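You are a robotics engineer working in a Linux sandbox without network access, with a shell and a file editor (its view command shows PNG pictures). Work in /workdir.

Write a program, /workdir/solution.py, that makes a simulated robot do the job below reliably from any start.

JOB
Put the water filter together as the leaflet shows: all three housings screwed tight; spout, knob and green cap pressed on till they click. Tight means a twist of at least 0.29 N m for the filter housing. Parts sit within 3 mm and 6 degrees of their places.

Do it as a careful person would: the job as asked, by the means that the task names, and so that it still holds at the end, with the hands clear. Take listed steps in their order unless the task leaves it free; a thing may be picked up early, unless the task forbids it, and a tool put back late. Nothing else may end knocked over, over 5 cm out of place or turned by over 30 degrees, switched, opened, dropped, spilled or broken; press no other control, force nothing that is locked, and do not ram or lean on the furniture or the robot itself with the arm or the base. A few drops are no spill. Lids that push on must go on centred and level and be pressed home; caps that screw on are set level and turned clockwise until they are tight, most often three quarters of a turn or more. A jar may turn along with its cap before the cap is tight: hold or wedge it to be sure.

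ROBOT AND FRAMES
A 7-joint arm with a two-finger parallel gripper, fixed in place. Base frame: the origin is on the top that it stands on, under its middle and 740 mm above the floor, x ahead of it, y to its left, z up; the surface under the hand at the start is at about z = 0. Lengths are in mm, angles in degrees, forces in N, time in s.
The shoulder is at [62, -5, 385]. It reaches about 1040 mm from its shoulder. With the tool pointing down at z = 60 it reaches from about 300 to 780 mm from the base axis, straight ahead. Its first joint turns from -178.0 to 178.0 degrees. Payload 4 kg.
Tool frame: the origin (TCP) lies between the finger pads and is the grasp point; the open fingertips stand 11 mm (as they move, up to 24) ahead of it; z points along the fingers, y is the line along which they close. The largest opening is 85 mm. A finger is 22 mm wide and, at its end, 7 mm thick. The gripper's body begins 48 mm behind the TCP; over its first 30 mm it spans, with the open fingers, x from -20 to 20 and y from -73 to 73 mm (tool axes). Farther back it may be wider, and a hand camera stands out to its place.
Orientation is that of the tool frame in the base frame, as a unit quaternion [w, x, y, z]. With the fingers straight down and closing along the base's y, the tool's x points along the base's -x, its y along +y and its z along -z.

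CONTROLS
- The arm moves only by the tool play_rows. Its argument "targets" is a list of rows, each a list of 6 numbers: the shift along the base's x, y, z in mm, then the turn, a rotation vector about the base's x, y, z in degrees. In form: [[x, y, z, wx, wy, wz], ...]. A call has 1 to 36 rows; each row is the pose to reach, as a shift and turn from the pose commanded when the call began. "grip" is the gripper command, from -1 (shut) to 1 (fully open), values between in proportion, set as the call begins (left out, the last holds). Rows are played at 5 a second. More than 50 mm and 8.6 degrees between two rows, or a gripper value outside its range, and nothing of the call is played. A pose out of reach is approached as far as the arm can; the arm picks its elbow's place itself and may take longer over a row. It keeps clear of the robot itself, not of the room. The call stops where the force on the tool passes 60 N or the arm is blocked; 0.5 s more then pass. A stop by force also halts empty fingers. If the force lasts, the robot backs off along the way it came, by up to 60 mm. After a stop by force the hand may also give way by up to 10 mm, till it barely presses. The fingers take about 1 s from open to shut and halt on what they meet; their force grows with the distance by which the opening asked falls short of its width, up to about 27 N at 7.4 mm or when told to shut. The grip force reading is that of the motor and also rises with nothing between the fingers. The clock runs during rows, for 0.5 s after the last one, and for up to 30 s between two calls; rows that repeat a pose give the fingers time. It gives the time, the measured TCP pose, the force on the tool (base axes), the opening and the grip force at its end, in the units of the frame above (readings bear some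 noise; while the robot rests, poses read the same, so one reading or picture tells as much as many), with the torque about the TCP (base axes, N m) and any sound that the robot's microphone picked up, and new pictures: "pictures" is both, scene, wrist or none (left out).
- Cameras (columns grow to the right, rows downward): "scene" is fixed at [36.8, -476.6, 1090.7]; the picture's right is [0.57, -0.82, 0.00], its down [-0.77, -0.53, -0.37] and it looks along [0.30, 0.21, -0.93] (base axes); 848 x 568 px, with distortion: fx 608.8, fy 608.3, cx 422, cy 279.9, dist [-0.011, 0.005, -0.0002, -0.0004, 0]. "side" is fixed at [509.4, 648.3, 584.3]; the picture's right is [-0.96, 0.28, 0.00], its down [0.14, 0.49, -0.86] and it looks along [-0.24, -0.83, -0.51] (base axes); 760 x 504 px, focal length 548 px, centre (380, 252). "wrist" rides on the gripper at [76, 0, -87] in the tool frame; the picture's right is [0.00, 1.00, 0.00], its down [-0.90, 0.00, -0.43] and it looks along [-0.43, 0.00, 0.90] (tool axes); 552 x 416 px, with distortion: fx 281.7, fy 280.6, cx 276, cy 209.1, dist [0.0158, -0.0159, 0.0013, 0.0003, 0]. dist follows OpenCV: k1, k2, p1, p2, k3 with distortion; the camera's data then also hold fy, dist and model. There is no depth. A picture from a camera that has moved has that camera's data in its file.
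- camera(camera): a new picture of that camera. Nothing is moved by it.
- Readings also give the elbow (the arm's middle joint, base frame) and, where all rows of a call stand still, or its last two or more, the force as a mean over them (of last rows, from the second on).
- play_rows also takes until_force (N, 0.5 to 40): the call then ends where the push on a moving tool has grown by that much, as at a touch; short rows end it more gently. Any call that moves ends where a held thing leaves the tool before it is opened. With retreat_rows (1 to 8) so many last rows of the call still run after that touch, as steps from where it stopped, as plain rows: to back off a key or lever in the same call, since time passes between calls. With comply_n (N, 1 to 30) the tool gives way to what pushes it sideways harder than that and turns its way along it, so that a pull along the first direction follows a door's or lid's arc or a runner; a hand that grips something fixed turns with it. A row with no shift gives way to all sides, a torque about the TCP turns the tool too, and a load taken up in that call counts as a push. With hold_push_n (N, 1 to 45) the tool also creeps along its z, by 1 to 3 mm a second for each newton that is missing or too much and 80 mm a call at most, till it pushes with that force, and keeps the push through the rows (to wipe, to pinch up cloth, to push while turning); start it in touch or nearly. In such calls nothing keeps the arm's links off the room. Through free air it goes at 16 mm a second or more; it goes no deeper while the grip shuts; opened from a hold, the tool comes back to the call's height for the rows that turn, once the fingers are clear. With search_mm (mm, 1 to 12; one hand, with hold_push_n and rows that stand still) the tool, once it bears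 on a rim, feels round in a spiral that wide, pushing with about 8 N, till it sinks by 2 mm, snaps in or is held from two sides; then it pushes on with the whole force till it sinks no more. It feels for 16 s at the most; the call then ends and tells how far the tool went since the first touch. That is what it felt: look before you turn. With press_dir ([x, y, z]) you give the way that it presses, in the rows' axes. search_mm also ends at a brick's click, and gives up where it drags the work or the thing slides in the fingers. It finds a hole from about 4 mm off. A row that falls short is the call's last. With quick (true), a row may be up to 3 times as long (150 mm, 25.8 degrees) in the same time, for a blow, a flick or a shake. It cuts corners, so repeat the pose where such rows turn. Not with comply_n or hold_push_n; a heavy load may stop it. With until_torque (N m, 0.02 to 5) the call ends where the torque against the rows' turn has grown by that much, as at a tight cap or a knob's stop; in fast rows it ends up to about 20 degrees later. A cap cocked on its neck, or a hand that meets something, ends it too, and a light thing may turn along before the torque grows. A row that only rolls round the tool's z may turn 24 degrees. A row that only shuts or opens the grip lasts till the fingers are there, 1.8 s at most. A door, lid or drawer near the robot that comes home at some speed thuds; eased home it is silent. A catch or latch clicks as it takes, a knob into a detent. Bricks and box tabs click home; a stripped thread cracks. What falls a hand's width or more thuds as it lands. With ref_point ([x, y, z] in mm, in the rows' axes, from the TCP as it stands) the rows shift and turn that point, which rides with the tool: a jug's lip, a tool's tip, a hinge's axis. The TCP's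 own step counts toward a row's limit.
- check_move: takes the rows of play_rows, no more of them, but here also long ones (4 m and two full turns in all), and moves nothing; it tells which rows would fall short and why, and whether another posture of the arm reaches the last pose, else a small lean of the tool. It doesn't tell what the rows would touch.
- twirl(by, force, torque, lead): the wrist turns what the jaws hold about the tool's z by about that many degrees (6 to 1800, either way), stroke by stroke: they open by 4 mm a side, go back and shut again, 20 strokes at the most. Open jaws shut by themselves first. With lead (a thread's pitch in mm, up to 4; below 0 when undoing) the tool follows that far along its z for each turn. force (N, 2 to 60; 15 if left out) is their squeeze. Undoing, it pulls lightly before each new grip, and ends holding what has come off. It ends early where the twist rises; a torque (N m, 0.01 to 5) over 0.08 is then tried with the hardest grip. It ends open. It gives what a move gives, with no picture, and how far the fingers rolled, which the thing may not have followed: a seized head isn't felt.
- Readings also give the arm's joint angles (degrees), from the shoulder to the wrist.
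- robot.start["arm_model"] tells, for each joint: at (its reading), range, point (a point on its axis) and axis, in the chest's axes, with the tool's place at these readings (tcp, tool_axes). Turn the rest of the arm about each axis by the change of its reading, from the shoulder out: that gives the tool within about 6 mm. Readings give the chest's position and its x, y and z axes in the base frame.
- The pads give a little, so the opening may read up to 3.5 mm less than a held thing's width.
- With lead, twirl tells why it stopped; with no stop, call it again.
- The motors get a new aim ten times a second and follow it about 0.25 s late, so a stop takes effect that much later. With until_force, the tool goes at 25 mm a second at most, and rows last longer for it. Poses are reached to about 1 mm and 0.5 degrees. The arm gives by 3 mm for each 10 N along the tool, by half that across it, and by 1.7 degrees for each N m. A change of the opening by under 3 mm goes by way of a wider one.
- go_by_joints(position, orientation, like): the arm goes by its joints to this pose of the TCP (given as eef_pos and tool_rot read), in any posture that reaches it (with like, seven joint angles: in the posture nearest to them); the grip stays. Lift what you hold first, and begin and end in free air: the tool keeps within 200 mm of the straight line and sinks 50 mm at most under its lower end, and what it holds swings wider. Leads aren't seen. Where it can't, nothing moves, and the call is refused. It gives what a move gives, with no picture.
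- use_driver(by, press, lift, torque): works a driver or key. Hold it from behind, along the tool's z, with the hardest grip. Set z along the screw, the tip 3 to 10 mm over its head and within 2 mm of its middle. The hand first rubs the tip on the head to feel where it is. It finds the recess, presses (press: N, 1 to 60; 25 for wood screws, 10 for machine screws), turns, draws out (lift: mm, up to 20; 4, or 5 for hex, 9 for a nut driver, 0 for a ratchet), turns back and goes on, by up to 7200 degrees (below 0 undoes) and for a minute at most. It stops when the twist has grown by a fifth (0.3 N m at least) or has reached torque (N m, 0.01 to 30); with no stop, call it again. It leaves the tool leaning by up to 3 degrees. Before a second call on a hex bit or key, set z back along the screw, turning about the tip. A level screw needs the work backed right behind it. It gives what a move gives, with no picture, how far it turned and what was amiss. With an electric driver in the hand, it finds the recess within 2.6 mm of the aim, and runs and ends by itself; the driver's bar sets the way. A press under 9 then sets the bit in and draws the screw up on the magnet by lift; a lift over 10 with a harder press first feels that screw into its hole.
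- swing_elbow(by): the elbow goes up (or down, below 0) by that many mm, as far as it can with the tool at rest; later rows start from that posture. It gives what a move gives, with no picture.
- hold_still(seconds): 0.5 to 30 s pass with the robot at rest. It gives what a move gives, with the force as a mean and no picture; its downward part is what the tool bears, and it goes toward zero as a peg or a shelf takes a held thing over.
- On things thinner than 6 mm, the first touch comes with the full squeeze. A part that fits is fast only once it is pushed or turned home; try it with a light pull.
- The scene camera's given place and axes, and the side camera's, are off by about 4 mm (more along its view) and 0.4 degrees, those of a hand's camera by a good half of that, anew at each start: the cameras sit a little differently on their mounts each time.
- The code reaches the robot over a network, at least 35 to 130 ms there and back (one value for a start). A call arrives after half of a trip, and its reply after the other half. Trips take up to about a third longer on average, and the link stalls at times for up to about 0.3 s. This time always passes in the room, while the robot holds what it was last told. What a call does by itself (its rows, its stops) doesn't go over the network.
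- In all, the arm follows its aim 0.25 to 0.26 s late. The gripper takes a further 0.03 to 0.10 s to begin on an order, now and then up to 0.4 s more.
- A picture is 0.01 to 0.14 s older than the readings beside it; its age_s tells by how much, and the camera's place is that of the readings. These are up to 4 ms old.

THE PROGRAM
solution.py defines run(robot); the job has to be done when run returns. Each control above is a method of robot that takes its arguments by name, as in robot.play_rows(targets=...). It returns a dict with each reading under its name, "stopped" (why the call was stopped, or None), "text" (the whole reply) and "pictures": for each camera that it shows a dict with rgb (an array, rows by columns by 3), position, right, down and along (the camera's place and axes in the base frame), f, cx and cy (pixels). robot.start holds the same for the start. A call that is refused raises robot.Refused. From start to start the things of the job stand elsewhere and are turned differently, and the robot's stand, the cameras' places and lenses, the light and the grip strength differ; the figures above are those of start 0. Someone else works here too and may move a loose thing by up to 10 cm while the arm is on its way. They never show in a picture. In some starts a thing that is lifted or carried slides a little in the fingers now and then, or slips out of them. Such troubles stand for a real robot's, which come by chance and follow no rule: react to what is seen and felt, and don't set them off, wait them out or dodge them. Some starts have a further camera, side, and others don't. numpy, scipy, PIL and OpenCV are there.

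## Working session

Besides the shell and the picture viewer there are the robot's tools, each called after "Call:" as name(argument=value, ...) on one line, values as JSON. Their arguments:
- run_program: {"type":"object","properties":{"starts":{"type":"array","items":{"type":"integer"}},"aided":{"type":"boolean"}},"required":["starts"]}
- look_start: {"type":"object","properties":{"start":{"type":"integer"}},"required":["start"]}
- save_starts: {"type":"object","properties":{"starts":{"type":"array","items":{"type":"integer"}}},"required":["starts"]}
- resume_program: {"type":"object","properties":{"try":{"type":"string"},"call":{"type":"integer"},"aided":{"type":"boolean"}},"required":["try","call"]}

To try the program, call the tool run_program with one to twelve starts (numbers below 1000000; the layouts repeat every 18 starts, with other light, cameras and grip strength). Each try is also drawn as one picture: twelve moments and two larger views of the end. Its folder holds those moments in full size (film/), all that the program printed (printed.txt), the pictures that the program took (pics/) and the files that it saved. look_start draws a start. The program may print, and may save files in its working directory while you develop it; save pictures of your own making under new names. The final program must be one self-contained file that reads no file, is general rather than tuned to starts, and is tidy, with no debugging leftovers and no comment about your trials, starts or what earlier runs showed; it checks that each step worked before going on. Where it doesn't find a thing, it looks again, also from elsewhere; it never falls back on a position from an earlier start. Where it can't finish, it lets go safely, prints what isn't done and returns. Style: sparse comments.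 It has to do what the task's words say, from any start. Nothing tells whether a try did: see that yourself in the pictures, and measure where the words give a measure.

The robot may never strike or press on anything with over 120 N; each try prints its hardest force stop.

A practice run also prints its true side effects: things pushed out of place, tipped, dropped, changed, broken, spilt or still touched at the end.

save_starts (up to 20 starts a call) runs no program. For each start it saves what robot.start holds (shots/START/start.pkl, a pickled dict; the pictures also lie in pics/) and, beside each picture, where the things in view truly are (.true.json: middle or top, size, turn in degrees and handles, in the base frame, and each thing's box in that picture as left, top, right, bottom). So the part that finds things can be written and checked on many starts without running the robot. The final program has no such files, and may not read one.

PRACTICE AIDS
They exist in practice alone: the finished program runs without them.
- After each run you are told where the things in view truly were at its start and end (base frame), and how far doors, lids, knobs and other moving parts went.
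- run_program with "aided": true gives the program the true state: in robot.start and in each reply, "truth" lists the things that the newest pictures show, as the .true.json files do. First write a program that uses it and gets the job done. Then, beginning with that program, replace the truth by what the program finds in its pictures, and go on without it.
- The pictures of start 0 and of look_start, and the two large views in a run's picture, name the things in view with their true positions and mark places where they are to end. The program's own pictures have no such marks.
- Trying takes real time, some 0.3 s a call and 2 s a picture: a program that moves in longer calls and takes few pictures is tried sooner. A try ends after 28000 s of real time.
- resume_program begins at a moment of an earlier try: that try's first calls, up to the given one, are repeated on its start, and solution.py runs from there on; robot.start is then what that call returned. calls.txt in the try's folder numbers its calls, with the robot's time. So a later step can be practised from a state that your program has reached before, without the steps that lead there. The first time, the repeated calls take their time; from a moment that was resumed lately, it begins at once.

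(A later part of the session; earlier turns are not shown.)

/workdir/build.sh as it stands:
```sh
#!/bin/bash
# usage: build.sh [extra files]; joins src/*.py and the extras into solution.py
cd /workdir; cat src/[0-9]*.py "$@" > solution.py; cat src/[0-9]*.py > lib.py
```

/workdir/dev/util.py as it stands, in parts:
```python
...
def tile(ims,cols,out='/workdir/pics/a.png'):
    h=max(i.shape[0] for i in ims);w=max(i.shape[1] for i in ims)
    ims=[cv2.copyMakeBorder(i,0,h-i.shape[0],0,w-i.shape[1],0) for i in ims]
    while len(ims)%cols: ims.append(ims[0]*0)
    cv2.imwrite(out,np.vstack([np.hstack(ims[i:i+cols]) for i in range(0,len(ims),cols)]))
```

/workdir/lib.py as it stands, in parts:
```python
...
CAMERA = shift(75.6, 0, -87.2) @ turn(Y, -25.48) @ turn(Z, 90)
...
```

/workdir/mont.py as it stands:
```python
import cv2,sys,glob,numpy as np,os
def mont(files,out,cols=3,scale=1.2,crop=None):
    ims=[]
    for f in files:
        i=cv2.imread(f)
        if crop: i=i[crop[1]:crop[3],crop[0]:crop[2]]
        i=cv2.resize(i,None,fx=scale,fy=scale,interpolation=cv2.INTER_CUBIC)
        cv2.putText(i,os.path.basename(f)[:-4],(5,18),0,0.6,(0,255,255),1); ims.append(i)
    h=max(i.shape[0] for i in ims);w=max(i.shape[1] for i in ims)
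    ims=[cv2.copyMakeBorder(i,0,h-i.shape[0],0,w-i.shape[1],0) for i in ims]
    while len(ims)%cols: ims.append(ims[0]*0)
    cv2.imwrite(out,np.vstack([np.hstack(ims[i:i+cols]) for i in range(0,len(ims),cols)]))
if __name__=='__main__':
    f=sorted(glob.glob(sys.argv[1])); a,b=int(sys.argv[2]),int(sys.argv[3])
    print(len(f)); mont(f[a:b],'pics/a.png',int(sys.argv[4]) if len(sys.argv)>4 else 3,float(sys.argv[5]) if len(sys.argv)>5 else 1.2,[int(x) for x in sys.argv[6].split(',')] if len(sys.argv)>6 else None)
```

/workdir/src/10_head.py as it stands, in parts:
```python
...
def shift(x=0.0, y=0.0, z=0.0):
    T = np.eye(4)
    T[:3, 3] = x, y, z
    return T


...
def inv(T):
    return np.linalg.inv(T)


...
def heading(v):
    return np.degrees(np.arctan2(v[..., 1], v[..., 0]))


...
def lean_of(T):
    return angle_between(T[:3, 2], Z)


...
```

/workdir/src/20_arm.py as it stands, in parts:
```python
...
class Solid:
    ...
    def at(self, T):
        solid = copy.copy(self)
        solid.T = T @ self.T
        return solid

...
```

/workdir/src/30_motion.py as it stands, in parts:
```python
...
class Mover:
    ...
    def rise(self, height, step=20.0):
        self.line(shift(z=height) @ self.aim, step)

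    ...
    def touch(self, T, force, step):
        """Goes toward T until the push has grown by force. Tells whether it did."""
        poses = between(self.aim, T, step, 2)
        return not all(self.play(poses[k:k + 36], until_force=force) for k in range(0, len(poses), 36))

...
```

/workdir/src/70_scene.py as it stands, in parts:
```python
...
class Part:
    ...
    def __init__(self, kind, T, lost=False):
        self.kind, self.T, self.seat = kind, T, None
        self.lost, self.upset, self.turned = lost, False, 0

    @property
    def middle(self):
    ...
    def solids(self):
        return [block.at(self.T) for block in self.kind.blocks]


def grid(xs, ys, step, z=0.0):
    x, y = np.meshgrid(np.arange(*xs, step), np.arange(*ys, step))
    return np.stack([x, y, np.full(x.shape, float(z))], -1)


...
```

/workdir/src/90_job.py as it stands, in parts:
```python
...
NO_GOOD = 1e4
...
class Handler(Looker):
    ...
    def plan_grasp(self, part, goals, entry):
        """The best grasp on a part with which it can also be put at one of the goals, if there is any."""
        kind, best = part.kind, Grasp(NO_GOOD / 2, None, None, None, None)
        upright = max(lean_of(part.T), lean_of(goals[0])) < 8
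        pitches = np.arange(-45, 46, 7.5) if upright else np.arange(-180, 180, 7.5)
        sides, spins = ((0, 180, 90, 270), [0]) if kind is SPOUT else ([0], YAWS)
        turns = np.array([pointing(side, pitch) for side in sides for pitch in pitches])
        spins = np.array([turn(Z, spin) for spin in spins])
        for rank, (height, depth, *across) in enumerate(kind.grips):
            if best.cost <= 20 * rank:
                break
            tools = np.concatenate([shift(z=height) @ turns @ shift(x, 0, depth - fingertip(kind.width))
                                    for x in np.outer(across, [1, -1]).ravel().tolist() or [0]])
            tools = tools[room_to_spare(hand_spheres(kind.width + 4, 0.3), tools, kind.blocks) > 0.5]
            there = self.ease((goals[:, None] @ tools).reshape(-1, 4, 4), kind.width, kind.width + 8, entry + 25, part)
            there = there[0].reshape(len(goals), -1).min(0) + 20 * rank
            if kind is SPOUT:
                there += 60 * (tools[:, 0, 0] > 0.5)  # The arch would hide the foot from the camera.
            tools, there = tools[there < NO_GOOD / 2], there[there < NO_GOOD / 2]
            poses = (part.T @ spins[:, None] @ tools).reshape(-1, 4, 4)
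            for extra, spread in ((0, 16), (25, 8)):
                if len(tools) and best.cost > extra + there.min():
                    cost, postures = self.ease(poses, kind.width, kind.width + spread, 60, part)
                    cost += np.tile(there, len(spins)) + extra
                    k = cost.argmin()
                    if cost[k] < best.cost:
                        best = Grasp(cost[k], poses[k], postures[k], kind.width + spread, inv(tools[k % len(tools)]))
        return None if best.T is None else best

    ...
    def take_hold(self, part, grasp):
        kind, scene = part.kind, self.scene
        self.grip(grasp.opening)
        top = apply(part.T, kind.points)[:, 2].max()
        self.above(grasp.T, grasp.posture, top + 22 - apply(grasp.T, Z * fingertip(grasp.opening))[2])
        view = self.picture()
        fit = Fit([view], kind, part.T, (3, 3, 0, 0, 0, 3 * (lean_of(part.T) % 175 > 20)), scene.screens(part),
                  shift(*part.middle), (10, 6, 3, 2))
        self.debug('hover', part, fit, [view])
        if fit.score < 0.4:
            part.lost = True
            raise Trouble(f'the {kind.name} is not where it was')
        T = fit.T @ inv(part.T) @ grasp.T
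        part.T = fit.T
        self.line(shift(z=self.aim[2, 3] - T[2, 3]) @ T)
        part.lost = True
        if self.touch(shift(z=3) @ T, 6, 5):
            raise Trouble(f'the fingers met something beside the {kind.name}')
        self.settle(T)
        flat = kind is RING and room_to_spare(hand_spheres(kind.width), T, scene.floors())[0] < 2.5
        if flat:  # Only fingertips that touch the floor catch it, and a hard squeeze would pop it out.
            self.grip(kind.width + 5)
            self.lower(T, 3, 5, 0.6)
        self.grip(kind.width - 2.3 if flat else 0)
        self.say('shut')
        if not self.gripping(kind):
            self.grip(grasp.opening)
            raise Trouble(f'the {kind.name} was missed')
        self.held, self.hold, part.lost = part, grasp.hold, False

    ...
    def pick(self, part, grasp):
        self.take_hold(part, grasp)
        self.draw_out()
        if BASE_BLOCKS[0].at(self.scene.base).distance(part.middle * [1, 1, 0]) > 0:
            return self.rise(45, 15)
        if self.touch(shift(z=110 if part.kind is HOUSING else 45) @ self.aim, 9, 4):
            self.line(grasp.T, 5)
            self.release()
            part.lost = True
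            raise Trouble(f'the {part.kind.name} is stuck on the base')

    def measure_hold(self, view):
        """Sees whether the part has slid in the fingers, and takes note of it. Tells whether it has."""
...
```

Call:
run_program(starts=[3610,7201,7202,7203,7204,7205,7206,7210])

```text
start 3610: the program ran to its end; ended at 1209 s after 410 calls; force stops 0; side effects: none; picture: runs/038_start3610/film.png
truly, at the start (base frame, mm): water filter base middle [337.0, -161.0, 29.0], turned -101.0 degrees; sealing ring middle [219.0, 276.0, 14.0], turned -90.0 degrees; sediment cartridge middle [400.0, 191.0, 50.0], turned -15.0 degrees; cartridge stopper middle [432.0, 81.0, 13.0], turned -106.0 degrees; sealing ring middle [219.0, 195.0, 14.0], turned -90.0 degrees; carbon cartridge middle [311.0, 157.0, 50.0], turned 107.0 degrees; cartridge stopper middle [124.0, 319.0, 8.0], turned -49.0 degrees; sealing ring middle [219.0, 114.0, 14.0], turned -90.0 degrees; mineral cartridge middle [423.0, 273.0, 50.0], turned -90.0 degrees; cartridge stopper middle [362.0, 37.0, 8.0], turned 76.0 degrees; filter housing middle [606.0, -432.0, 60.0], turned -42.0 degrees; filter housing middle [241.0, -382.0, 64.0], turned 68.0 degrees; filter housing middle [267.0, -670.0, 60.0], turned -106.0 degrees; filter spout middle [305.0, -455.0, 74.0], turned -90.0 degrees; flow knob middle [109.0, -371.0, 10.0], turned 88.0 degrees; vent cap middle [194.0, -498.0, 11.0], turned -139.0 degrees
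truly, at the end (base frame, mm): water filter base middle [336.0, -161.0, 29.0], turned -100.0 degrees; sealing ring middle [360.0, -55.0, 42.0], turned -149.0 degrees; sediment cartridge middle [360.0, -56.0, 86.0], turned -75.0 degrees; cartridge stopper middle [345.0, -140.0, 133.0], turned -146.0 degrees; sealing ring middle [344.0, -140.0, 42.0], turned -118.0 degrees; carbon cartridge middle [345.0, -141.0, 86.0], turned 67.0 degrees; cartridge stopper middle [361.0, -56.0, 133.0], turned -149.0 degrees; sealing ring middle [329.0, -225.0, 42.0], turned -120.0 degrees; mineral cartridge middle [329.0, -226.0, 86.0], turned -140.0 degrees; cartridge stopper middle [329.0, -226.0, 133.0], turned 76.0 degrees; filter housing middle [329.0, -225.0, 103.0], turned -1.0 degrees; filter housing middle [360.0, -56.0, 103.0], turned 136.0 degrees; filter housing middle [344.0, -141.0, 103.0], turned -52.0 degrees; filter spout middle [329.0, -316.0, 111.0], turned -100.0 degrees; flow knob middle [270.0, -273.0, 51.0], turned 148.0 degrees; vent cap middle [295.0, -88.0, 47.0], turned -73.0 degrees
The water filter is put together.

start 7201: the program ran to its end; ended at 1127 s after 382 calls; force stops 0; side effects: none; picture: runs/038_start7201/film.png
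truly, at the start (base frame, mm): water filter base middle [363.0, -123.0, 29.0], turned -95.0 degrees; sealing ring middle [219.0, 276.0, 14.0], turned -90.0 degrees; sediment cartridge middle [457.0, 229.0, 50.0], turned 75.0 degrees; cartridge stopper middle [75.0, 314.0, 8.0], turned -57.0 degrees; sealing ring middle [219.0, 195.0, 14.0], turned -90.0 degrees; carbon cartridge middle [441.0, 139.0, 50.0], turned -100.0 degrees; cartridge stopper middle [373.0, 83.0, 13.0], turned -158.0 degrees; sealing ring middle [219.0, 114.0, 14.0], turned -90.0 degrees; mineral cartridge middle [385.0, 280.0, 50.0], turned 21.0 degrees; cartridge stopper middle [312.0, 227.0, 12.0], turned -100.0 degrees; filter housing middle [408.0, -363.0, 64.0], turned -11.0 degrees; filter housing middle [186.0, -500.0, 64.0], turned 95.0 degrees; filter housing middle [394.0, -463.0, 64.0], turned -60.0 degrees; filter spout middle [269.0, -424.0, 74.0], turned -90.0 degrees; flow knob middle [191.0, -284.0, 10.0], turned -71.0 degrees; vent cap middle [525.0, -472.0, 7.0], turned -119.0 degrees
truly, at the end (base frame, mm): water filter base middle [361.0, -124.0, 29.0], turned -95.0 degrees; sealing ring middle [374.0, -16.0, 42.0], turned -65.0 degrees; sediment cartridge middle [376.0, -16.0, 86.0], turned 10.0 degrees; cartridge stopper middle [368.0, -102.0, 133.0], turned -88.0 degrees; sealing ring middle [367.0, -103.0, 42.0], turned -135.0 degrees; carbon cartridge middle [368.0, -101.0, 86.0], turned -136.0 degrees; cartridge stopper middle [359.0, -187.0, 133.0], turned -164.0 degrees; sealing ring middle [358.0, -188.0, 42.0], turned -144.0 degrees; mineral cartridge middle [359.0, -187.0, 86.0], turned 16.0 degrees; cartridge stopper middle [376.0, -16.0, 133.0], turned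 -146.0 degrees; filter housing middle [375.0, -16.0, 103.0], turned -15.0 degrees; filter housing middle [359.0, -188.0, 103.0], turned 167.0 degrees; filter housing middle [367.0, -102.0, 103.0], turned 13.0 degrees; filter spout middle [367.0, -278.0, 111.0], turned -95.0 degrees; flow knob middle [304.0, -241.0, 51.0], turned -66.0 degrees; vent cap middle [314.0, -54.0, 47.0], turned -175.0 degrees
The water filter is put together.

start 7202: the program ran to its end; ended at 2300 s after 900 calls; force stops 0; side effects: none; picture: runs/038_start7202/film.png
truly, at the start (base frame, mm): water filter base middle [323.0, 131.0, 29.0], turned -96.0 degrees; sealing ring middle [219.0, 576.0, 14.0], turned -90.0 degrees; sediment cartridge middle [519.0, 492.0, 46.0], turned -57.0 degrees; cartridge stopper middle [540.0, 420.0, 8.0], turned -16.0 degrees; sealing ring middle [219.0, 495.0, 14.0], turned -90.0 degrees; carbon cartridge middle [404.0, 501.0, 50.0], turned -132.0 degrees; cartridge stopper middle [455.0, 215.0, 8.0], turned 155.0 degrees; sealing ring middle [219.0, 414.0, 14.0], turned -90.0 degrees; mineral cartridge middle [406.0, 589.0, 50.0], turned 123.0 degrees; cartridge stopper middle [70.0, 609.0, 8.0], turned -160.0 degrees; filter housing middle [372.0, -178.0, 64.0], turned 8.0 degrees; filter housing middle [540.0, -117.0, 60.0], turned -126.0 degrees; filter housing middle [383.0, -98.0, 64.0], turned -91.0 degrees; filter spout middle [305.0, -155.0, 74.0], turned -90.0 degrees; flow knob middle [257.0, -175.0, 14.0], turned -123.0 degrees; vent cap middle [252.0, -231.0, 11.0], turned -125.0 degrees
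truly, at the end (base frame, mm): water filter base middle [319.0, 129.0, 29.0], turned -97.0 degrees; sealing ring middle [316.0, 64.0, 42.0], turned -58.0 degrees; sediment cartridge middle [336.0, 236.0, 86.0], turned 5.0 degrees; cartridge stopper middle [316.0, 65.0, 133.0], turned -73.0 degrees; sealing ring middle [326.0, 150.0, 42.0], turned -58.0 degrees; carbon cartridge middle [326.0, 151.0, 86.0], turned -109.0 degrees; cartridge stopper middle [326.0, 150.0, 133.0], turned 139.0 degrees; sealing ring middle [336.0, 235.0, 42.0], turned -109.0 degrees; mineral cartridge middle [317.0, 64.0, 86.0], turned 165.0 degrees; cartridge stopper middle [336.0, 236.0, 133.0], turned -166.0 degrees; filter housing middle [326.0, 150.0, 103.0], turned 110.0 degrees; filter housing middle [316.0, 65.0, 103.0], turned -112.0 degrees; filter housing middle [336.0, 236.0, 103.0], turned -86.0 degrees; filter spout middle [321.0, -26.0, 111.0], turned -97.0 degrees; flow knob middle [259.0, 13.0, 51.0], turned 38.0 degrees; vent cap middle [274.0, 200.0, 47.0], turned -11.0 degrees
Trying again, as the knob is not where it was.
Trying again, as the fingers met something beside the knob.
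Trying again, as the fingers met something beside the knob.
Trying again, as the fingers met something beside the knob.
Trying again, as the fingers met something beside the knob.
Trying again, as the fingers met something beside the knob.
Trying again, as the fingers met something beside the knob.
Trying again, as the fingers met something beside the knob.
Trying again, as the fingers met something beside the knob.
The water filter is put together.

start 7203: the program ran to its end; ended at 1239 s after 428 calls; force stops 0; side effects: none; picture: runs/038_start7203/film.png
truly, at the start (base frame, mm): water filter base middle [309.0, -108.0, 29.0], turned -137.0 degrees; sealing ring middle [562.0, 252.0, 14.0], turned -135.0 degrees; sediment cartridge middle [517.0, -120.0, 46.0], turned 165.0 degrees; cartridge stopper middle [442.0, 367.0, 8.0], turned 74.0 degrees; sealing ring middle [505.0, 195.0, 14.0], turned -135.0 degrees; carbon cartridge middle [560.0, 18.0, 50.0], turned -121.0 degrees; cartridge stopper middle [796.0, -25.0, 8.0], turned 113.0 degrees; sealing ring middle [448.0, 137.0, 14.0], turned -135.0 degrees; mineral cartridge middle [684.0, -72.0, 46.0], turned 125.0 degrees; cartridge stopper middle [665.0, 148.0, 12.0], turned -100.0 degrees; filter housing middle [12.0, -240.0, 64.0], turned 105.0 degrees; filter housing middle [-35.0, -471.0, 60.0], turned 98.0 degrees; filter housing middle [225.0, -550.0, 60.0], turned -83.0 degrees; filter spout middle [94.0, -303.0, 74.0], turned -133.0 degrees; flow knob middle [150.0, -237.0, 14.0], turned 53.0 degrees; vent cap middle [102.0, -354.0, 11.0], turned -90.0 degrees
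truly, at the end (base frame, mm): water filter base middle [306.0, -109.0, 29.0], turned -138.0 degrees; sealing ring middle [260.0, -155.0, 42.0], turned -168.0 degrees; sediment cartridge middle [389.0, -41.0, 86.0], turned -129.0 degrees; cartridge stopper middle [261.0, -155.0, 133.0], turned 51.0 degrees; sealing ring middle [325.0, -98.0, 42.0], turned -168.0 degrees; carbon cartridge middle [325.0, -97.0, 86.0], turned -180.0 degrees; cartridge stopper middle [325.0, -97.0, 133.0], turned -165.0 degrees; sealing ring middle [389.0, -41.0, 42.0], turned -137.0 degrees; mineral cartridge middle [261.0, -155.0, 86.0], turned 86.0 degrees; cartridge stopper middle [388.0, -41.0, 133.0], turned -105.0 degrees; filter housing middle [261.0, -155.0, 103.0], turned -176.0 degrees; filter housing middle [325.0, -98.0, 103.0], turned 93.0 degrees; filter housing middle [389.0, -41.0, 103.0], turned -61.0 degrees; filter spout middle [205.0, -227.0, 111.0], turned -138.0 degrees; flow knob middle [184.0, -156.0, 51.0], turned 26.0 degrees; vent cap middle [319.0, -26.0, 49.0], turned -89.0 degrees
The water filter is put together.

start 7204: the program ran to its end; ended at 1334 s after 467 calls; force stops 0; side effects: none; picture: runs/038_start7204/film.png
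truly, at the start (base frame, mm): water filter base middle [317.0, -138.0, 29.0], turned -86.0 degrees; sealing ring middle [219.0, 276.0, 14.0], turned -90.0 degrees; sediment cartridge middle [370.0, 200.0, 50.0], turned -117.0 degrees; cartridge stopper middle [401.0, 290.0, 12.0], turned -59.0 degrees; sealing ring middle [219.0, 195.0, 14.0], turned -90.0 degrees; carbon cartridge middle [444.0, 3.0, 46.0], turned -32.0 degrees; cartridge stopper middle [450.0, -170.0, 8.0], turned 72.0 degrees; sealing ring middle [219.0, 114.0, 14.0], turned -90.0 degrees; mineral cartridge middle [563.0, 132.0, 46.0], turned 115.0 degrees; cartridge stopper middle [296.0, 289.0, 12.0], turned -173.0 degrees; filter housing middle [545.0, -434.0, 60.0], turned 165.0 degrees; filter housing middle [281.0, -536.0, 64.0], turned 11.0 degrees; filter housing middle [560.0, -520.0, 60.0], turned -170.0 degrees; filter spout middle [284.0, -444.0, 74.0], turned -86.0 degrees; flow knob middle [324.0, -636.0, 10.0], turned 160.0 degrees; vent cap middle [389.0, -531.0, 11.0], turned 163.0 degrees
truly, at the end (base frame, mm): water filter base middle [316.0, -138.0, 29.0], turned -86.0 degrees; sealing ring middle [313.0, -30.0, 42.0], turned -165.0 degrees; sediment cartridge middle [313.0, -30.0, 86.0], turned -122.0 degrees; cartridge stopper middle [325.0, -202.0, 133.0], turned -94.0 degrees; sealing ring middle [318.0, -116.0, 42.0], turned -153.0 degrees; carbon cartridge middle [319.0, -116.0, 86.0], turned -38.0 degrees; cartridge stopper middle [313.0, -30.0, 133.0], turned 66.0 degrees; sealing ring middle [325.0, -202.0, 42.0], turned -125.0 degrees; mineral cartridge middle [325.0, -201.0, 86.0], turned 89.0 degrees; cartridge stopper middle [319.0, -116.0, 133.0],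 turned -178.0 degrees; filter housing middle [319.0, -116.0, 103.0], turned 139.0 degrees; filter housing middle [313.0, -30.0, 103.0], turned 9.0 degrees; filter housing middle [325.0, -202.0, 103.0], turned 141.0 degrees; filter spout middle [347.0, -290.0, 111.0], turned -86.0 degrees; flow knob middle [279.0, -263.0, 51.0], turned 52.0 degrees; vent cap middle [258.0, -77.0, 47.0], turned 87.0 degrees
Trying again, as the knob did not go on.
The water filter is put together.

start 7205: the program ran to its end; ended at 1278 s after 468 calls; force stops 0; side effects: none; picture: runs/038_start7205/film.png
truly, at the start (base frame, mm): water filter base middle [360.0, 31.0, 29.0], turned -91.0 degrees; sealing ring middle [219.0, 476.0, 14.0], turned -90.0 degrees; sediment cartridge middle [234.0, 220.0, 46.0], turned 160.0 degrees; cartridge stopper middle [359.0, 400.0, 12.0], turned 12.0 degrees; sealing ring middle [219.0, 395.0, 14.0], turned -90.0 degrees; carbon cartridge middle [318.0, 332.0, 50.0], turned -157.0 degrees; cartridge stopper middle [518.0, 368.0, 8.0], turned 155.0 degrees; sealing ring middle [219.0, 314.0, 14.0], turned -90.0 degrees; mineral cartridge middle [443.0, 227.0, 46.0], turned 142.0 degrees; cartridge stopper middle [151.0, 453.0, 8.0], turned -51.0 degrees; filter housing middle [407.0, -216.0, 64.0], turned -4.0 degrees; filter housing middle [412.0, -336.0, 64.0], turned -75.0 degrees; filter housing middle [575.0, -232.0, 60.0], turned -163.0 degrees; filter spout middle [305.0, -255.0, 74.0], turned -90.0 degrees; flow knob middle [256.0, -474.0, 10.0], turned 119.0 degrees; vent cap middle [97.0, -307.0, 7.0], turned -155.0 degrees
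truly, at the end (base frame, mm): water filter base middle [356.0, 31.0, 29.0], turned -93.0 degrees; sealing ring middle [357.0, -34.0, 42.0], turned -67.0 degrees; sediment cartridge middle [365.0, 139.0, 86.0], turned 124.0 degrees; cartridge stopper middle [357.0, -33.0, 133.0], turned -110.0 degrees; sealing ring middle [361.0, 52.0, 42.0], turned -115.0 degrees; carbon cartridge middle [361.0, 54.0, 86.0], turned 180.0 degrees; cartridge stopper middle [365.0, 139.0, 133.0], turned 96.0 degrees; sealing ring middle [365.0, 139.0, 42.0], turned -124.0 degrees; mineral cartridge middle [357.0, -32.0, 86.0], turned 128.0 degrees; cartridge stopper middle [362.0, 54.0, 133.0], turned 173.0 degrees; filter housing middle [365.0, 139.0, 103.0], turned -18.0 degrees; filter housing middle [361.0, 53.0, 103.0], turned -52.0 degrees; filter housing middle [357.0, -33.0, 103.0], turned 163.0 degrees; filter spout middle [369.0, -123.0, 111.0], turned -93.0 degrees; flow knob middle [304.0, -89.0, 51.0], turned 126.0 degrees; vent cap middle [305.0, 98.0, 47.0], turned -103.0 degrees
Trying again, as the ring is held awkwardly.
Trying again, as the stopper is held awkwardly.
The water filter is put together.

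start 7206: the program ran to its end; ended at 1271 s after 421 calls; force stops 0; side effects: none; picture: runs/038_start7206/film.png
truly, at the start (base frame, mm): water filter base middle [277.0, 265.0, 29.0], turned 90.0 degrees; sealing ring middle [219.0, 676.0, 14.0], turned -90.0 degrees; sediment cartridge middle [390.0, 519.0, 50.0], turned -171.0 degrees; cartridge stopper middle [534.0, 634.0, 8.0], turned 105.0 degrees; sealing ring middle [219.0, 595.0, 14.0], turned -90.0 degrees; carbon cartridge middle [426.0, 281.0, 46.0], turned 163.0 degrees; cartridge stopper middle [375.0, 628.0, 12.0], turned 34.0 degrees; sealing ring middle [219.0, 514.0, 14.0], turned -90.0 degrees; mineral cartridge middle [13.0, 666.0, 46.0], turned 7.0 degrees; cartridge stopper middle [434.0, 578.0, 12.0], turned -71.0 degrees; filter housing middle [411.0, -25.0, 64.0], turned -171.0 degrees; filter housing middle [223.0, -172.0, 64.0], turned -102.0 degrees; filter housing middle [263.0, -255.0, 60.0], turned -11.0 degrees; filter spout middle [321.0, -79.0, 74.0], turned -88.0 degrees; flow knob middle [399.0, 81.0, 10.0], turned 175.0 degrees; vent cap middle [431.0, -132.0, 11.0], turned 44.0 degrees
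truly, at the end (base frame, mm): water filter base middle [272.0, 263.0, 29.0], turned 88.0 degrees; sealing ring middle [270.0, 326.0, 42.0], turned -50.0 degrees; sediment cartridge middle [264.0, 155.0, 86.0], turned -123.0 degrees; cartridge stopper middle [270.0, 326.0, 133.0], turned 44.0 degrees; sealing ring middle [266.0, 240.0, 42.0], turned -61.0 degrees; carbon cartridge middle [268.0, 241.0, 86.0], turned -169.0 degrees; cartridge stopper middle [267.0, 241.0, 133.0], turned 109.0 degrees; sealing ring middle [263.0, 155.0, 42.0], turned 117.0 degrees; mineral cartridge middle [269.0, 326.0, 86.0], turned 35.0 degrees; cartridge stopper middle [264.0, 155.0, 133.0], turned -1.0 degrees; filter housing middle [264.0, 155.0, 103.0], turned -157.0 degrees; filter housing middle [270.0, 327.0, 103.0], turned -120.0 degrees; filter housing middle [267.0, 241.0, 103.0], turned 46.0 degrees; filter spout middle [257.0, 417.0, 111.0], turned 88.0 degrees; flow knob middle [322.0, 383.0, 51.0], turned -178.0 degrees; vent cap middle [324.0, 196.0, 47.0], turned 43.0 degrees
The water filter is put together.

start 7210: the program ran to its end; ended at 1808 s after 599 calls; force stops 0; side effects: none; picture: runs/038_start7210/film.png
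truly, at the start (base frame, mm): water filter base middle [337.0, -161.0, 29.0], turned -101.0 degrees; sealing ring middle [219.0, 276.0, 14.0], turned -90.0 degrees; sediment cartridge middle [400.0, 191.0, 50.0], turned -15.0 degrees; cartridge stopper middle [432.0, 81.0, 13.0], turned -106.0 degrees; sealing ring middle [219.0, 195.0, 14.0], turned -90.0 degrees; carbon cartridge middle [311.0, 157.0, 50.0], turned 107.0 degrees; cartridge stopper middle [124.0, 319.0, 8.0], turned -49.0 degrees; sealing ring middle [219.0, 114.0, 14.0], turned -90.0 degrees; mineral cartridge middle [423.0, 273.0, 50.0], turned -90.0 degrees; cartridge stopper middle [362.0, 37.0, 8.0], turned 76.0 degrees; filter housing middle [606.0, -432.0, 60.0], turned -42.0 degrees; filter housing middle [241.0, -382.0, 64.0], turned 68.0 degrees; filter housing middle [267.0, -670.0, 60.0], turned -106.0 degrees; filter spout middle [305.0, -455.0, 74.0], turned -90.0 degrees; flow knob middle [109.0, -371.0, 10.0], turned 88.0 degrees; vent cap middle [194.0, -498.0, 11.0], turned -139.0 degrees
truly, at the end (base frame, mm): water filter base middle [336.0, -161.0, 29.0], turned -100.0 degrees; sealing ring middle [359.0, -55.0, 42.0], turned -171.0 degrees; sediment cartridge middle [360.0, -55.0, 86.0], turned -15.0 degrees; cartridge stopper middle [345.0, -140.0, 133.0], turned -145.0 degrees; sealing ring middle [344.0, -140.0, 42.0], turned -149.0 degrees; carbon cartridge middle [344.0, -140.0, 86.0], turned 97.0 degrees; cartridge stopper middle [360.0, -55.0, 133.0], turned 141.0 degrees; sealing ring middle [329.0, -225.0, 42.0], turned -127.0 degrees; mineral cartridge middle [330.0, -224.0, 86.0], turned -126.0 degrees; cartridge stopper middle [329.0, -225.0, 133.0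], turned 66.0 degrees; filter housing middle [329.0, -225.0, 103.0], turned -72.0 degrees; filter housing middle [360.0, -56.0, 103.0], turned 162.0 degrees; filter housing middle [344.0, -140.0, 103.0], turned -124.0 degrees; filter spout middle [329.0, -316.0, 111.0], turned -101.0 degrees; flow knob middle [269.0, -273.0, 51.0], turned 108.0 degrees; vent cap middle [295.0, -88.0, 47.0], turned -123.0 degrees
Trying again, as the spout is held awkwardly.
Trying again, as the spout is held awkwardly.
The water filter is put together.
```

```bash
cd /workdir && cat runs/038_start7202/printed.txt | head -3; awk '{print $1,$2,$4}' runs/038_start7202/calls.txt | sed -n 36,135p | awk '{printf "%s:%s ", $1, substr($3,1,2)}'; echo; ls runs/038_start7202/; ls runs/038_start7202/pics/*.png | xargs -n1 basename | sort -n | sed -n 12,62p | cut -c1-3 | tr '\n' ' '
```

```text
Trying again, as the knob is not where it was.
Trying again, as the fingers met something beside the knob.
Trying again, as the fingers met something beside the knob.
36:go 37:go 38:ca 39:pl 40:pl 41:pl 42:pl 43:pl 44:pl 45:pl 46:pl 47:ca 48:go 49:go 50:go 51:ca 52:go 53:ca 54:go 55:ca 56:go 57:ca 58:pl 59:go 60:ca 61:pl 62:pl 63:go 64:go 65:ca 66:go 67:ca 68:go 69:ca 70:go 71:ca 72:go 73:go 74:ca 75:go 76:go 77:go 78:go 79:ca 80:go 81:go 82:go 83:go 84:go 85:ca 86:go 87:go 88:ca 89:go 90:ca 91:go 92:ca 93:go 94:go 95:go 96:go 97:go 98:ca 99:go 100:go 101:go 102:go 103:ca 104:pl 105:go 106:go 107:go 108:go 109:go 110:go 111:go 112:ca 113:pl 114:pl 115:pl 116:pl 117:go 118:ca 119:go 120:ca 121:go 122:ca 123:go 124:ca 125:go 126:go 127:ca 128:go 129:go 130:go 131:go 132:ca 133:go 134:go 135:go 
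calls.txt
film
film.png
pics
printed.txt
solution.py
023 028 033 039 051 063 068 070 072 075 078 084 087 089 092 095 101 108 111 114 116 122 128 139 146 148 150 153 156 161 168 171 174 178 183 189 196 204 206 209 211 214 220 226 229 233 236 241 246 254 260 
```

```bash
cd /workdir && python3 - <<'E'
from mont import mont
d='runs/038_start7202/pics/'
mont([d+'%03d_wrist.png'%n for n in (72,108,111,114,116,128)],'pics/a.png',3,0.8)
E
./build.sh dev/hook.py
```

```text
(no output)
```

View /workdir/pics/a.png

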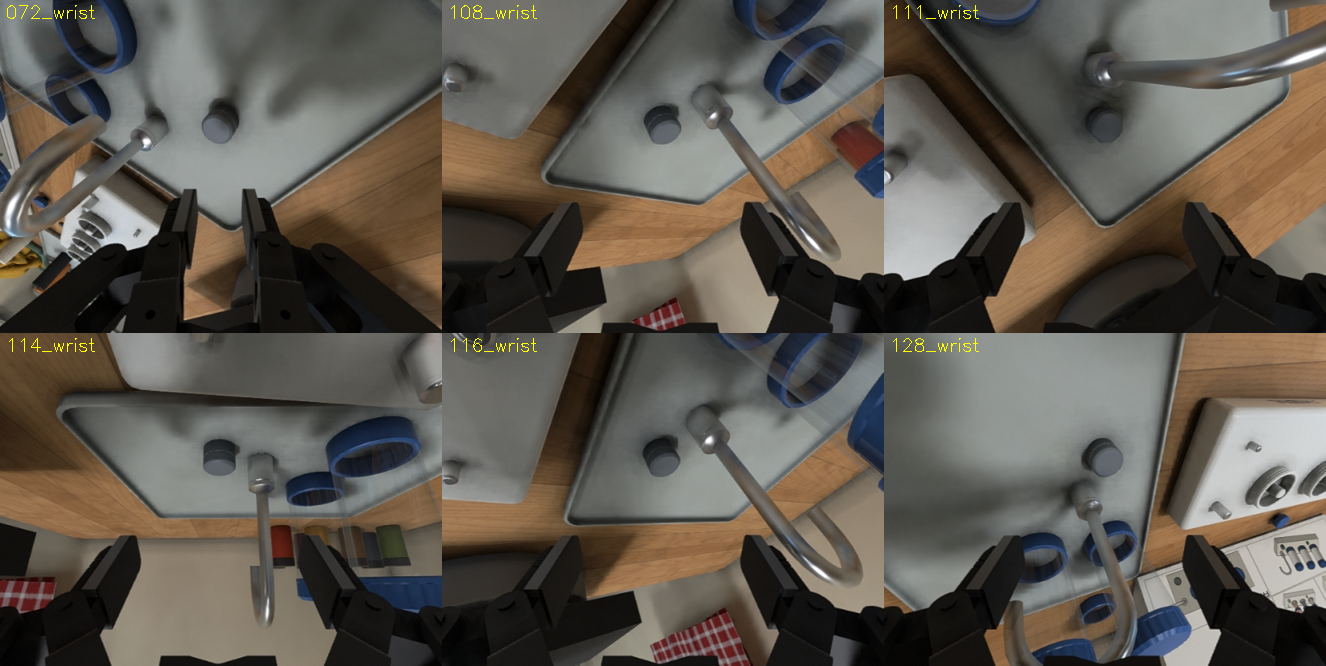

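Call:
run_program(starts=[7202,7204], aided=true)

```text
start 7202: the program ran to its end; ended at 1228 s after 431 calls; force stops 0; side effects: none; picture: runs/039_start7202/film.png
truly, at the start (base frame, mm): water filter base middle [323.0, 131.0, 29.0], turned -96.0 degrees; sealing ring middle [219.0, 576.0, 14.0], turned -90.0 degrees; sediment cartridge middle [519.0, 492.0, 46.0], turned -57.0 degrees; cartridge stopper middle [540.0, 420.0, 8.0], turned -16.0 degrees; sealing ring middle [219.0, 495.0, 14.0], turned -90.0 degrees; carbon cartridge middle [404.0, 501.0, 50.0], turned -132.0 degrees; cartridge stopper middle [455.0, 215.0, 8.0], turned 155.0 degrees; sealing ring middle [219.0, 414.0, 14.0], turned -90.0 degrees; mineral cartridge middle [406.0, 589.0, 50.0], turned 123.0 degrees; cartridge stopper middle [70.0, 609.0, 8.0], turned -160.0 degrees; filter housing middle [372.0, -178.0, 64.0], turned 8.0 degrees; filter housing middle [540.0, -117.0, 60.0], turned -126.0 degrees; filter housing middle [383.0, -98.0, 64.0], turned -91.0 degrees; filter spout middle [305.0, -155.0, 74.0], turned -90.0 degrees; flow knob middle [257.0, -175.0, 14.0], turned -123.0 degrees; vent cap middle [252.0, -231.0, 11.0], turned -125.0 degrees
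truly, at the end (base frame, mm): water filter base middle [320.0, 127.0, 29.0], turned -98.0 degrees; sealing ring middle [316.0, 63.0, 42.0], turned -81.0 degrees; sediment cartridge middle [339.0, 234.0, 86.0], turned 6.0 degrees; cartridge stopper middle [328.0, 148.0, 133.0], turned -63.0 degrees; sealing ring middle [328.0, 148.0, 42.0], turned -69.0 degrees; carbon cartridge middle [328.0, 148.0, 86.0], turned -120.0 degrees; cartridge stopper middle [316.0, 63.0, 133.0], turned 167.0 degrees; sealing ring middle [340.0, 234.0, 42.0], turned -99.0 degrees; mineral cartridge middle [315.0, 63.0, 86.0], turned 165.0 degrees; cartridge stopper middle [339.0, 233.0, 133.0], turned -168.0 degrees; filter housing middle [328.0, 148.0, 103.0], turned 107.0 degrees; filter housing middle [316.0, 63.0, 103.0], turned -117.0 degrees; filter housing middle [339.0, 234.0, 103.0], turned -94.0 degrees; filter spout middle [320.0, -28.0, 111.0], turned -98.0 degrees; flow knob middle [259.0, 13.0, 51.0], turned 27.0 degrees; vent cap middle [276.0, 199.0, 47.0], turned -11.0 degrees
The water filter is put together. 431 calls; 0 troubles

start 7204: the program ran to its end; ended at 1294 s after 459 calls; force stops 0; side effects: none; picture: runs/039_start7204/film.png
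truly, at the start (base frame, mm): water filter base middle [317.0, -138.0, 29.0], turned -86.0 degrees; sealing ring middle [219.0, 276.0, 14.0], turned -90.0 degrees; sediment cartridge middle [370.0, 200.0, 50.0], turned -117.0 degrees; cartridge stopper middle [401.0, 290.0, 12.0], turned -59.0 degrees; sealing ring middle [219.0, 195.0, 14.0], turned -90.0 degrees; carbon cartridge middle [444.0, 3.0, 46.0], turned -32.0 degrees; cartridge stopper middle [450.0, -170.0, 8.0], turned 72.0 degrees; sealing ring middle [219.0, 114.0, 14.0], turned -90.0 degrees; mineral cartridge middle [563.0, 132.0, 46.0], turned 115.0 degrees; cartridge stopper middle [296.0, 289.0, 12.0], turned -173.0 degrees; filter housing middle [545.0, -434.0, 60.0], turned 165.0 degrees; filter housing middle [281.0, -536.0, 64.0], turned 11.0 degrees; filter housing middle [560.0, -520.0, 60.0], turned -170.0 degrees; filter spout middle [284.0, -444.0, 74.0], turned -86.0 degrees; flow knob middle [324.0, -636.0, 10.0], turned 160.0 degrees; vent cap middle [389.0, -531.0, 11.0], turned 163.0 degrees
truly, at the end (base frame, mm): water filter base middle [314.0, -139.0, 29.0], turned -87.0 degrees; sealing ring middle [313.0, -30.0, 42.0], turned -150.0 degrees; sediment cartridge middle [313.0, -30.0, 86.0], turned -123.0 degrees; cartridge stopper middle [313.0, -30.0, 133.0], turned -125.0 degrees; sealing ring middle [318.0, -116.0, 42.0], turned -156.0 degrees; carbon cartridge middle [318.0, -117.0, 86.0], turned -175.0 degrees; cartridge stopper middle [323.0, -203.0, 133.0], turned 46.0 degrees; sealing ring middle [323.0, -203.0, 42.0], turned -124.0 degrees; mineral cartridge middle [323.0, -203.0, 86.0], turned 98.0 degrees; cartridge stopper middle [318.0, -117.0, 133.0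], turned -176.0 degrees; filter housing middle [318.0, -116.0, 103.0], turned 138.0 degrees; filter housing middle [312.0, -31.0, 103.0], turned 121.0 degrees; filter housing middle [323.0, -202.0, 103.0], turned 142.0 degrees; filter spout middle [344.0, -291.0, 111.0], turned -86.0 degrees; flow knob middle [276.0, -263.0, 51.0], turned -127.0 degrees; vent cap middle [257.0, -77.0, 47.0], turned 90.0 degrees
The water filter is put together. 459 calls; 2 troubles
```

```bash
cd /workdir && cat > dev/tmp1.py <<'E'
from dev.data import *
from mont import mont
d='runs/038_start7202'
calls=[l.split() for l in open(d+'/calls.txt')]
cams=[int(c[0]) for c in calls if c[3]=='camera']
fs=sorted((f for f in glob.glob(d+'/pics/*.png') if not os.path.basename(f).startswith('000')), key=lambda f:int(os.path.basename(f).split('_')[0]))
files=dict(zip(cams,fs)); hov=[]
for n in cams:
    if 55<n<560 and calls[n][3]=='play_rows' and calls[n+1][3]=='play_rows':
        v=V(files[n]); tool=v.T@inv(CAMERA); hov.append(files[n])
        print(n, np.round(tool[:3,3],1), 'tilt', round(180-lean_of(tool)), 'yaw', round(heading(-tool[:3,0])), 'dt', [round(float(calls[n+k][1])-float(calls[n+k-1][1]),1) for k in range(4)], [c[3][:2] for c in calls[n:n+6]])
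mont(hov[1:3]+hov[-3:-2],'pics/a.png',3,0.9)
E
python3 -m dev.tmp1; grep -B9 -A1 Trying runs/039_start7204/log.txt | cut -c1-170 | grep -v "base base"
```

```text
60 [ 254.  -179.    67.8] tilt 15 yaw 40 dt [1.4, 1.6, 3.4, 3.5] ['pl', 'pl', 'go', 'go', 'ca', 'go']
112 [271.9 -95.7  63.6] tilt 37 yaw 80 dt [0.8, 1.9, 1.6, 1.6] ['pl', 'pl', 'pl', 'pl', 'go', 'ca']
164 [271.6 -96.3  63.8] tilt 38 yaw 80 dt [0.8, 1.9, 1.6, 1.5] ['pl', 'pl', 'pl', 'pl', 'go', 'go']
217 [272.1 -96.2  63.5] tilt 38 yaw 80 dt [0.8, 1.9, 1.5, 1.6] ['pl', 'pl', 'pl', 'pl', 'go', 'ca']
269 [271.5 -95.8  63.7] tilt 38 yaw 80 dt [0.8, 1.8, 1.6, 1.6] ['pl', 'pl', 'pl', 'pl', 'go', 'ca']
321 [272.2 -96.   63.4] tilt 38 yaw 80 dt [0.8, 1.6, 1.6, 1.6] ['pl', 'pl', 'pl', 'pl', 'go', 'ca']
373 [272.1 -96.   63.5] tilt 38 yaw 80 dt [0.8, 1.7, 1.5, 1.6] ['pl', 'pl', 'pl', 'pl', 'go', 'ca']
425 [271.7 -96.2  63.5] tilt 38 yaw 80 dt [0.8, 1.7, 1.6, 1.5] ['pl', 'pl', 'pl', 'pl', 'go', 'ca']
477 [271.8 -96.8  63.6] tilt 38 yaw 80 dt [0.8, 1.6, 1.6, 1.6] ['pl', 'pl', 'pl', 'pl', 'go', 'ca']
525 [ 261.5 -117.    64.3] tilt 37 yaw 50 dt [0.8, 1.7, 2.6, 1.4] ['pl', 'pl', 'pl', 'pl', 'pl', 'go']
536 [275.6  20.3  97.4] tilt 37 yaw -146 dt [3.4, 2.0, 2.6, 3.1] ['pl', 'pl', 'pl', 'pl', 'pl', 'pl']
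547 [220.2 413.9  52.4] tilt 0 yaw -60 dt [0.8, 1.5, 2.6, 2.6] ['pl', 'pl', 'pl', 'pl', 'pl', 'pl']
   held vent cap [35] score 0.63 seen 1.0 p [-0.4 -0.   0.2  0.   0.   0. ] lean 0 same 0.59 err [0.5 0.3 0.2] true tilt 2
   37 86.8 lowered 3: [0.4 0.  1.5] gap 17.7 F [ 0.6 -0.2  0.6] stop
   ~ 38 play_rows stopped in row 15: the force on the tool changed by as much as was asked; the commanded pose now lies on the row's line, as far along as the tool got sn
   38 90.3 lowered 17: [ 0.7 -0.2 -0.1] gap 17.7 F [ 1.4 -0.5  0.3] stop
   seated vent cap [41] score 0.99 seen 1.0 p [-0.   0.2 -0.1  0.   0.   0. ] lean 0  err [0.2 0.  0.1] true tilt 0
KNOB 41 92.6
   inspect knob [45, 47, 49, 51] score 0.89 seen 4.0 p [-0.2 -2.7  0.   0.   0.   0. ] lean 0 worth 0.76  err [-0.3  0.7  0. ] true tilt 0
   hover knob [55] score 0.17 seen 1.0 p [-0. -1.  0.  0.  0.  0.] lean 0  err [20.7 35.7  0. ] true tilt 0
Trying again, as the knob is not where it was.
KNOB 56 124.7
--
   held sediment cartridge [176] score 0.75 seen 1.0 p [ 0.6  0.1 -0.6  0.  -0.2  0. ] lean 0 same 0.74 err [-0.3  0.4  0.7] true tilt 0
   178 385.4 lowered 3: [ 0.1  0.4 -0.1] gap 36.2 F [ 0.5 -0.3  0.4] stop
   179 387.6 lowered 10: [ 0.6  0.4 -0.1] gap 36.2 F [ 0.6 -0.4  0.5] stop
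   seated sediment cartridge [182] score 0.81 seen 0.8 p [-0.6  0.2  0.5  0.   0.   0. ] lean 0  err [-0.1  0.6  0.5] true tilt 0
CARBON CARTRIDGE 182 389.9
   hover carbon cartridge [186] score 0.99 seen 1.0 p [0.  0.1 0.  0.  0.  0. ] lean 0  err [-0.4 -0.4  0. ] true tilt 0
   193 409.6 shut gap 35.8 F [-0.3 -0.   0.2] 
   ~ 195 go_by_joints the held thing left the tool; the commanded pose is now the measured one 
Trying again, as a move ended early: the held thing left the tool; the commanded pose is now the measured one.
CARBON CARTRIDGE 197 415.6
```

View /workdir/pics/a.png

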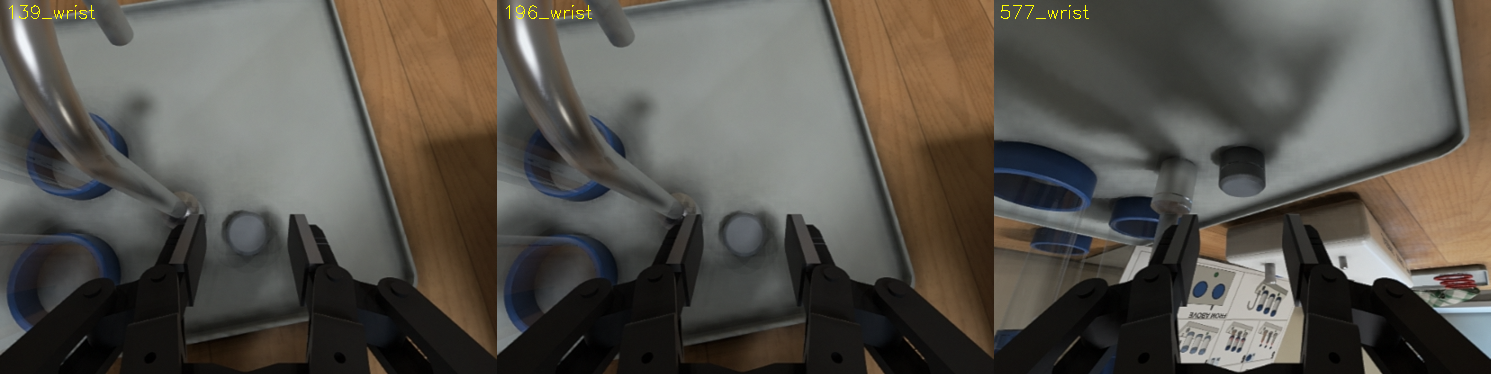

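```bash
cd /workdir && python3 - <<'E'
from dev.ed import sub, cut
sub('src/70_scene.py','''        self.lost, self.upset, self.turned = lost, False, 0
''','''        self.lost, self.upset, self.turned = lost, False, 0
        self.failed_grasps = []
''')
sub('src/70_scene.py','''        return [block.at(self.T) for block in self.kind.blocks]
''','''        return [block.at(self.T) for block in self.kind.blocks]

    def failures(self, poses):
        """How often a grasp much like each of the tool poses has failed."""
        return sum(((poses[:, :3, :3] * T[:3, :3]).sum((1, 2)) > 1 + 2 * np.cos(np.radians(25)))
                   & (np.linalg.norm(poses[:, :3, 3] - T[:3, 3], axis=1) < 20) for T in self.failed_grasps)
''')
sub('src/90_job.py','''            for extra, spread in ((0, 16), (25, 8)):
''','''            failures = part.failures(poses)
            for extra, spread in ((0, 16), (25, 8)):
''')
sub('src/90_job.py','''cost += np.tile(there, len(spins)) + extra
''','''cost += np.tile(there, len(spins)) + extra + 50 * failures + NO_GOOD * (failures > 2)
''')
sub('src/90_job.py','''        part.lost = True
        if self.touch(shift(z=3) @ T, 6, 5):''','''        part.lost = True
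        part.failed_grasps.append(T)
        if self.touch(shift(z=3) @ T, 6, 5):''')
sub('src/90_job.py','''            return self.rise(45, 15)
        if self.touch(shift(z=110''','''            self.rise(45, 15)
        elif self.touch(shift(z=110''')
sub('src/90_job.py','''is stuck on the base')
''','''is stuck on the base')
        part.failed_grasps.clear()
''')
E
cat > solution.py <<'E'
import numpy as np
def run(robot):
    def show(tag, r):
        t = [t for t in (r.get('truth') or []) if 'vent' in t['name']]
        print(tag, r['eef_pos'], r['finger_gap'], r['ft_force'], r.get('heard', ''), [(x['centre'], x['tilt']) for x in t])
    print(np.round(robot.start['tool_rot'], 2))
    show('at', robot.camera(camera='wrist') | {k: robot.start[k] for k in ('eef_pos', 'finger_gap', 'ft_force')})
    for k in range(8):
        show(k, robot.play_rows(targets=[[0, 0, -0.4, 0, 0, 0], [0, 0, -0.8, 0, 0, 0]], pictures='wrist'))
    show('open', robot.play_rows(targets=[[0] * 6] * 2, grip=26 / 42.5 - 1, pictures='wrist'))
    show('up', robot.play_rows(targets=[[0, 0, 20, 0, 0, 0]], pictures='wrist'))
E
```

```text
(no output)
```

Call:
resume_program(try="037_start3607", call=38, aided=true)

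```text
start 3607: the program ran to its end; ended at 131 s after 11 calls; force stops 0; side effects: none; picture: runs/040_start3607/film.png
truly, at the start (base frame, mm): water filter base middle [327.0, -196.0, 29.0], turned 97.0 degrees; sealing ring middle [219.0, 226.0, 14.0], turned -90.0 degrees; sediment cartridge middle [339.0, 223.0, 50.0], turned 23.0 degrees; cartridge stopper middle [275.0, 215.0, 12.0], turned 93.0 degrees; sealing ring middle [219.0, 145.0, 14.0], turned -90.0 degrees; carbon cartridge middle [417.0, 92.0, 50.0], turned -54.0 degrees; cartridge stopper middle [381.0, 7.0, 9.0], turned -105.0 degrees; sealing ring middle [219.0, 64.0, 14.0], turned -90.0 degrees; mineral cartridge middle [498.0, 60.0, 46.0], turned 170.0 degrees; cartridge stopper middle [363.0, 163.0, 12.0], turned 92.0 degrees; filter housing middle [116.0, -341.0, 60.0], turned 164.0 degrees; filter housing middle [249.0, -598.0, 64.0], turned 9.0 degrees; filter housing middle [238.0, -470.0, 64.0], turned -48.0 degrees; filter spout middle [305.0, -505.0, 74.0], turned -90.0 degrees; flow knob middle [100.0, -513.0, 10.0], turned 112.0 degrees; vent cap middle [262.0, -679.0, 7.0], turned 173.0 degrees
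truly, at the end (base frame, mm): water filter base middle [327.0, -196.0, 29.0], turned 97.0 degrees; sealing ring middle [219.0, 226.0, 14.0], turned -90.0 degrees; sediment cartridge middle [339.0, 223.0, 50.0], turned 23.0 degrees; cartridge stopper middle [275.0, 215.0, 12.0], turned 93.0 degrees; sealing ring middle [219.0, 145.0, 14.0], turned -90.0 degrees; carbon cartridge middle [417.0, 92.0, 50.0], turned -54.0 degrees; cartridge stopper middle [381.0, 7.0, 9.0], turned -105.0 degrees; sealing ring middle [219.0, 64.0, 14.0], turned -90.0 degrees; mineral cartridge middle [498.0, 60.0, 46.0], turned 170.0 degrees; cartridge stopper middle [363.0, 163.0, 12.0], turned 92.0 degrees; filter housing middle [116.0, -341.0, 60.0], turned 164.0 degrees; filter housing middle [249.0, -598.0, 64.0], turned 9.0 degrees; filter housing middle [238.0, -470.0, 64.0], turned -48.0 degrees; filter spout middle [305.0, -505.0, 74.0], turned -90.0 degrees; flow knob middle [100.0, -513.0, 10.0], turned 112.0 degrees; vent cap middle [388.0, -254.0, 47.0], turned -71.0 degrees
[-0.    0.78  0.62  0.  ]
at [387.6, -253.6, 69.5] 17.6 [0.5, -0.5, 0.4]  [([388.0, -254.0, 49.0], 0)]
0 [387.7, -253.7, 69.4] 17.6 [-0.1, -1.0, 2.9]  [([388.0, -254.0, 49.0], 0)]
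1 [387.8, -253.7, 69.4] 17.6 [0.1, -0.3, 4.1]  [([388.0, -254.0, 48.0], 0)]
2 [388.3, -254.2, 69.5] 17.6 [0.0, 0.7, 7.0]  [([388.0, -254.0, 48.0], 0)]
3 [388.2, -254.1, 69.5] 17.6 [-0.7, -0.7, 7.1]  [([388.0, -254.0, 48.0], 0)]
4 [388.2, -254.1, 69.4] 17.6 [-0.2, -0.8, 8.7]  [([388.0, -254.0, 48.0], 0)]
5 [388.2, -254.1, 69.4] 17.6 [-0.8, -0.3, 8.7]  [([388.0, -254.0, 48.0], 0)]
6 [387.8, -253.8, 68.3] 17.6 [-1.4, 0.7, 9.6] snap [([388.0, -254.0, 47.0], 0)]
7 [387.8, -253.8, 68.3] 17.6 [-3.2, 1.0, 12.0]  [([388.0, -254.0, 47.0], 0)]
open [387.8, -253.8, 68.2] 25.7 [0.0, 0.2, 0.1]  [([388.0, -254.0, 47.0], 0)]
up [389.4, -253.2, 83.3] 25.7 [0.0, -0.3, 0.0]  [([388.0, -254.0, 47.0], 0)]
```

```bash
cd /workdir && cat > solution.py <<'E'
import numpy as np
def run(robot):
    def show(tag, r):
        t = [t for t in (r.get('truth') or []) if 'vent' in t['name']]
        print(tag, r['eef_pos'], r['finger_gap'], r['ft_force'], r.get('heard', ''), [(x['centre'], x['foot_top_z'], x['tilt']) for x in t])
    show('at', robot.play_rows(targets=[[0] * 6] * 2, pictures='wrist'))
    show('open', robot.play_rows(targets=[[0] * 6] * 2, grip=26 / 42.5 - 1, pictures='wrist'))
    show('up', robot.play_rows(targets=[[0, 0, 4, 0, 0, 0]] * 2, pictures='wrist'))
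    show('shut', robot.play_rows(targets=[[0] * 6] * 2, grip=-1, pictures='wrist'))
    for k in range(4):
        show(k, robot.play_rows(targets=[[0, 0, 0.5, 0, 0, 0], [0, 0, 1, 0, 0, 0]], pictures='wrist'))
E
sed -n 36,46p runs/037_start3607/calls.txt | tr '\n' ';'
```

```text
36 113.8 s camera;37 117.2 s play_rows;38 120.2 s play_rows;39 125.4 s play_rows;40 126.6 s play_rows;41 127.8 s play_rows;42 129.2 s play_rows;43 130.4 s play_rows;44 136.1 s play_rows;45 137.3 s play_rows;46 137.3 s camera;
```

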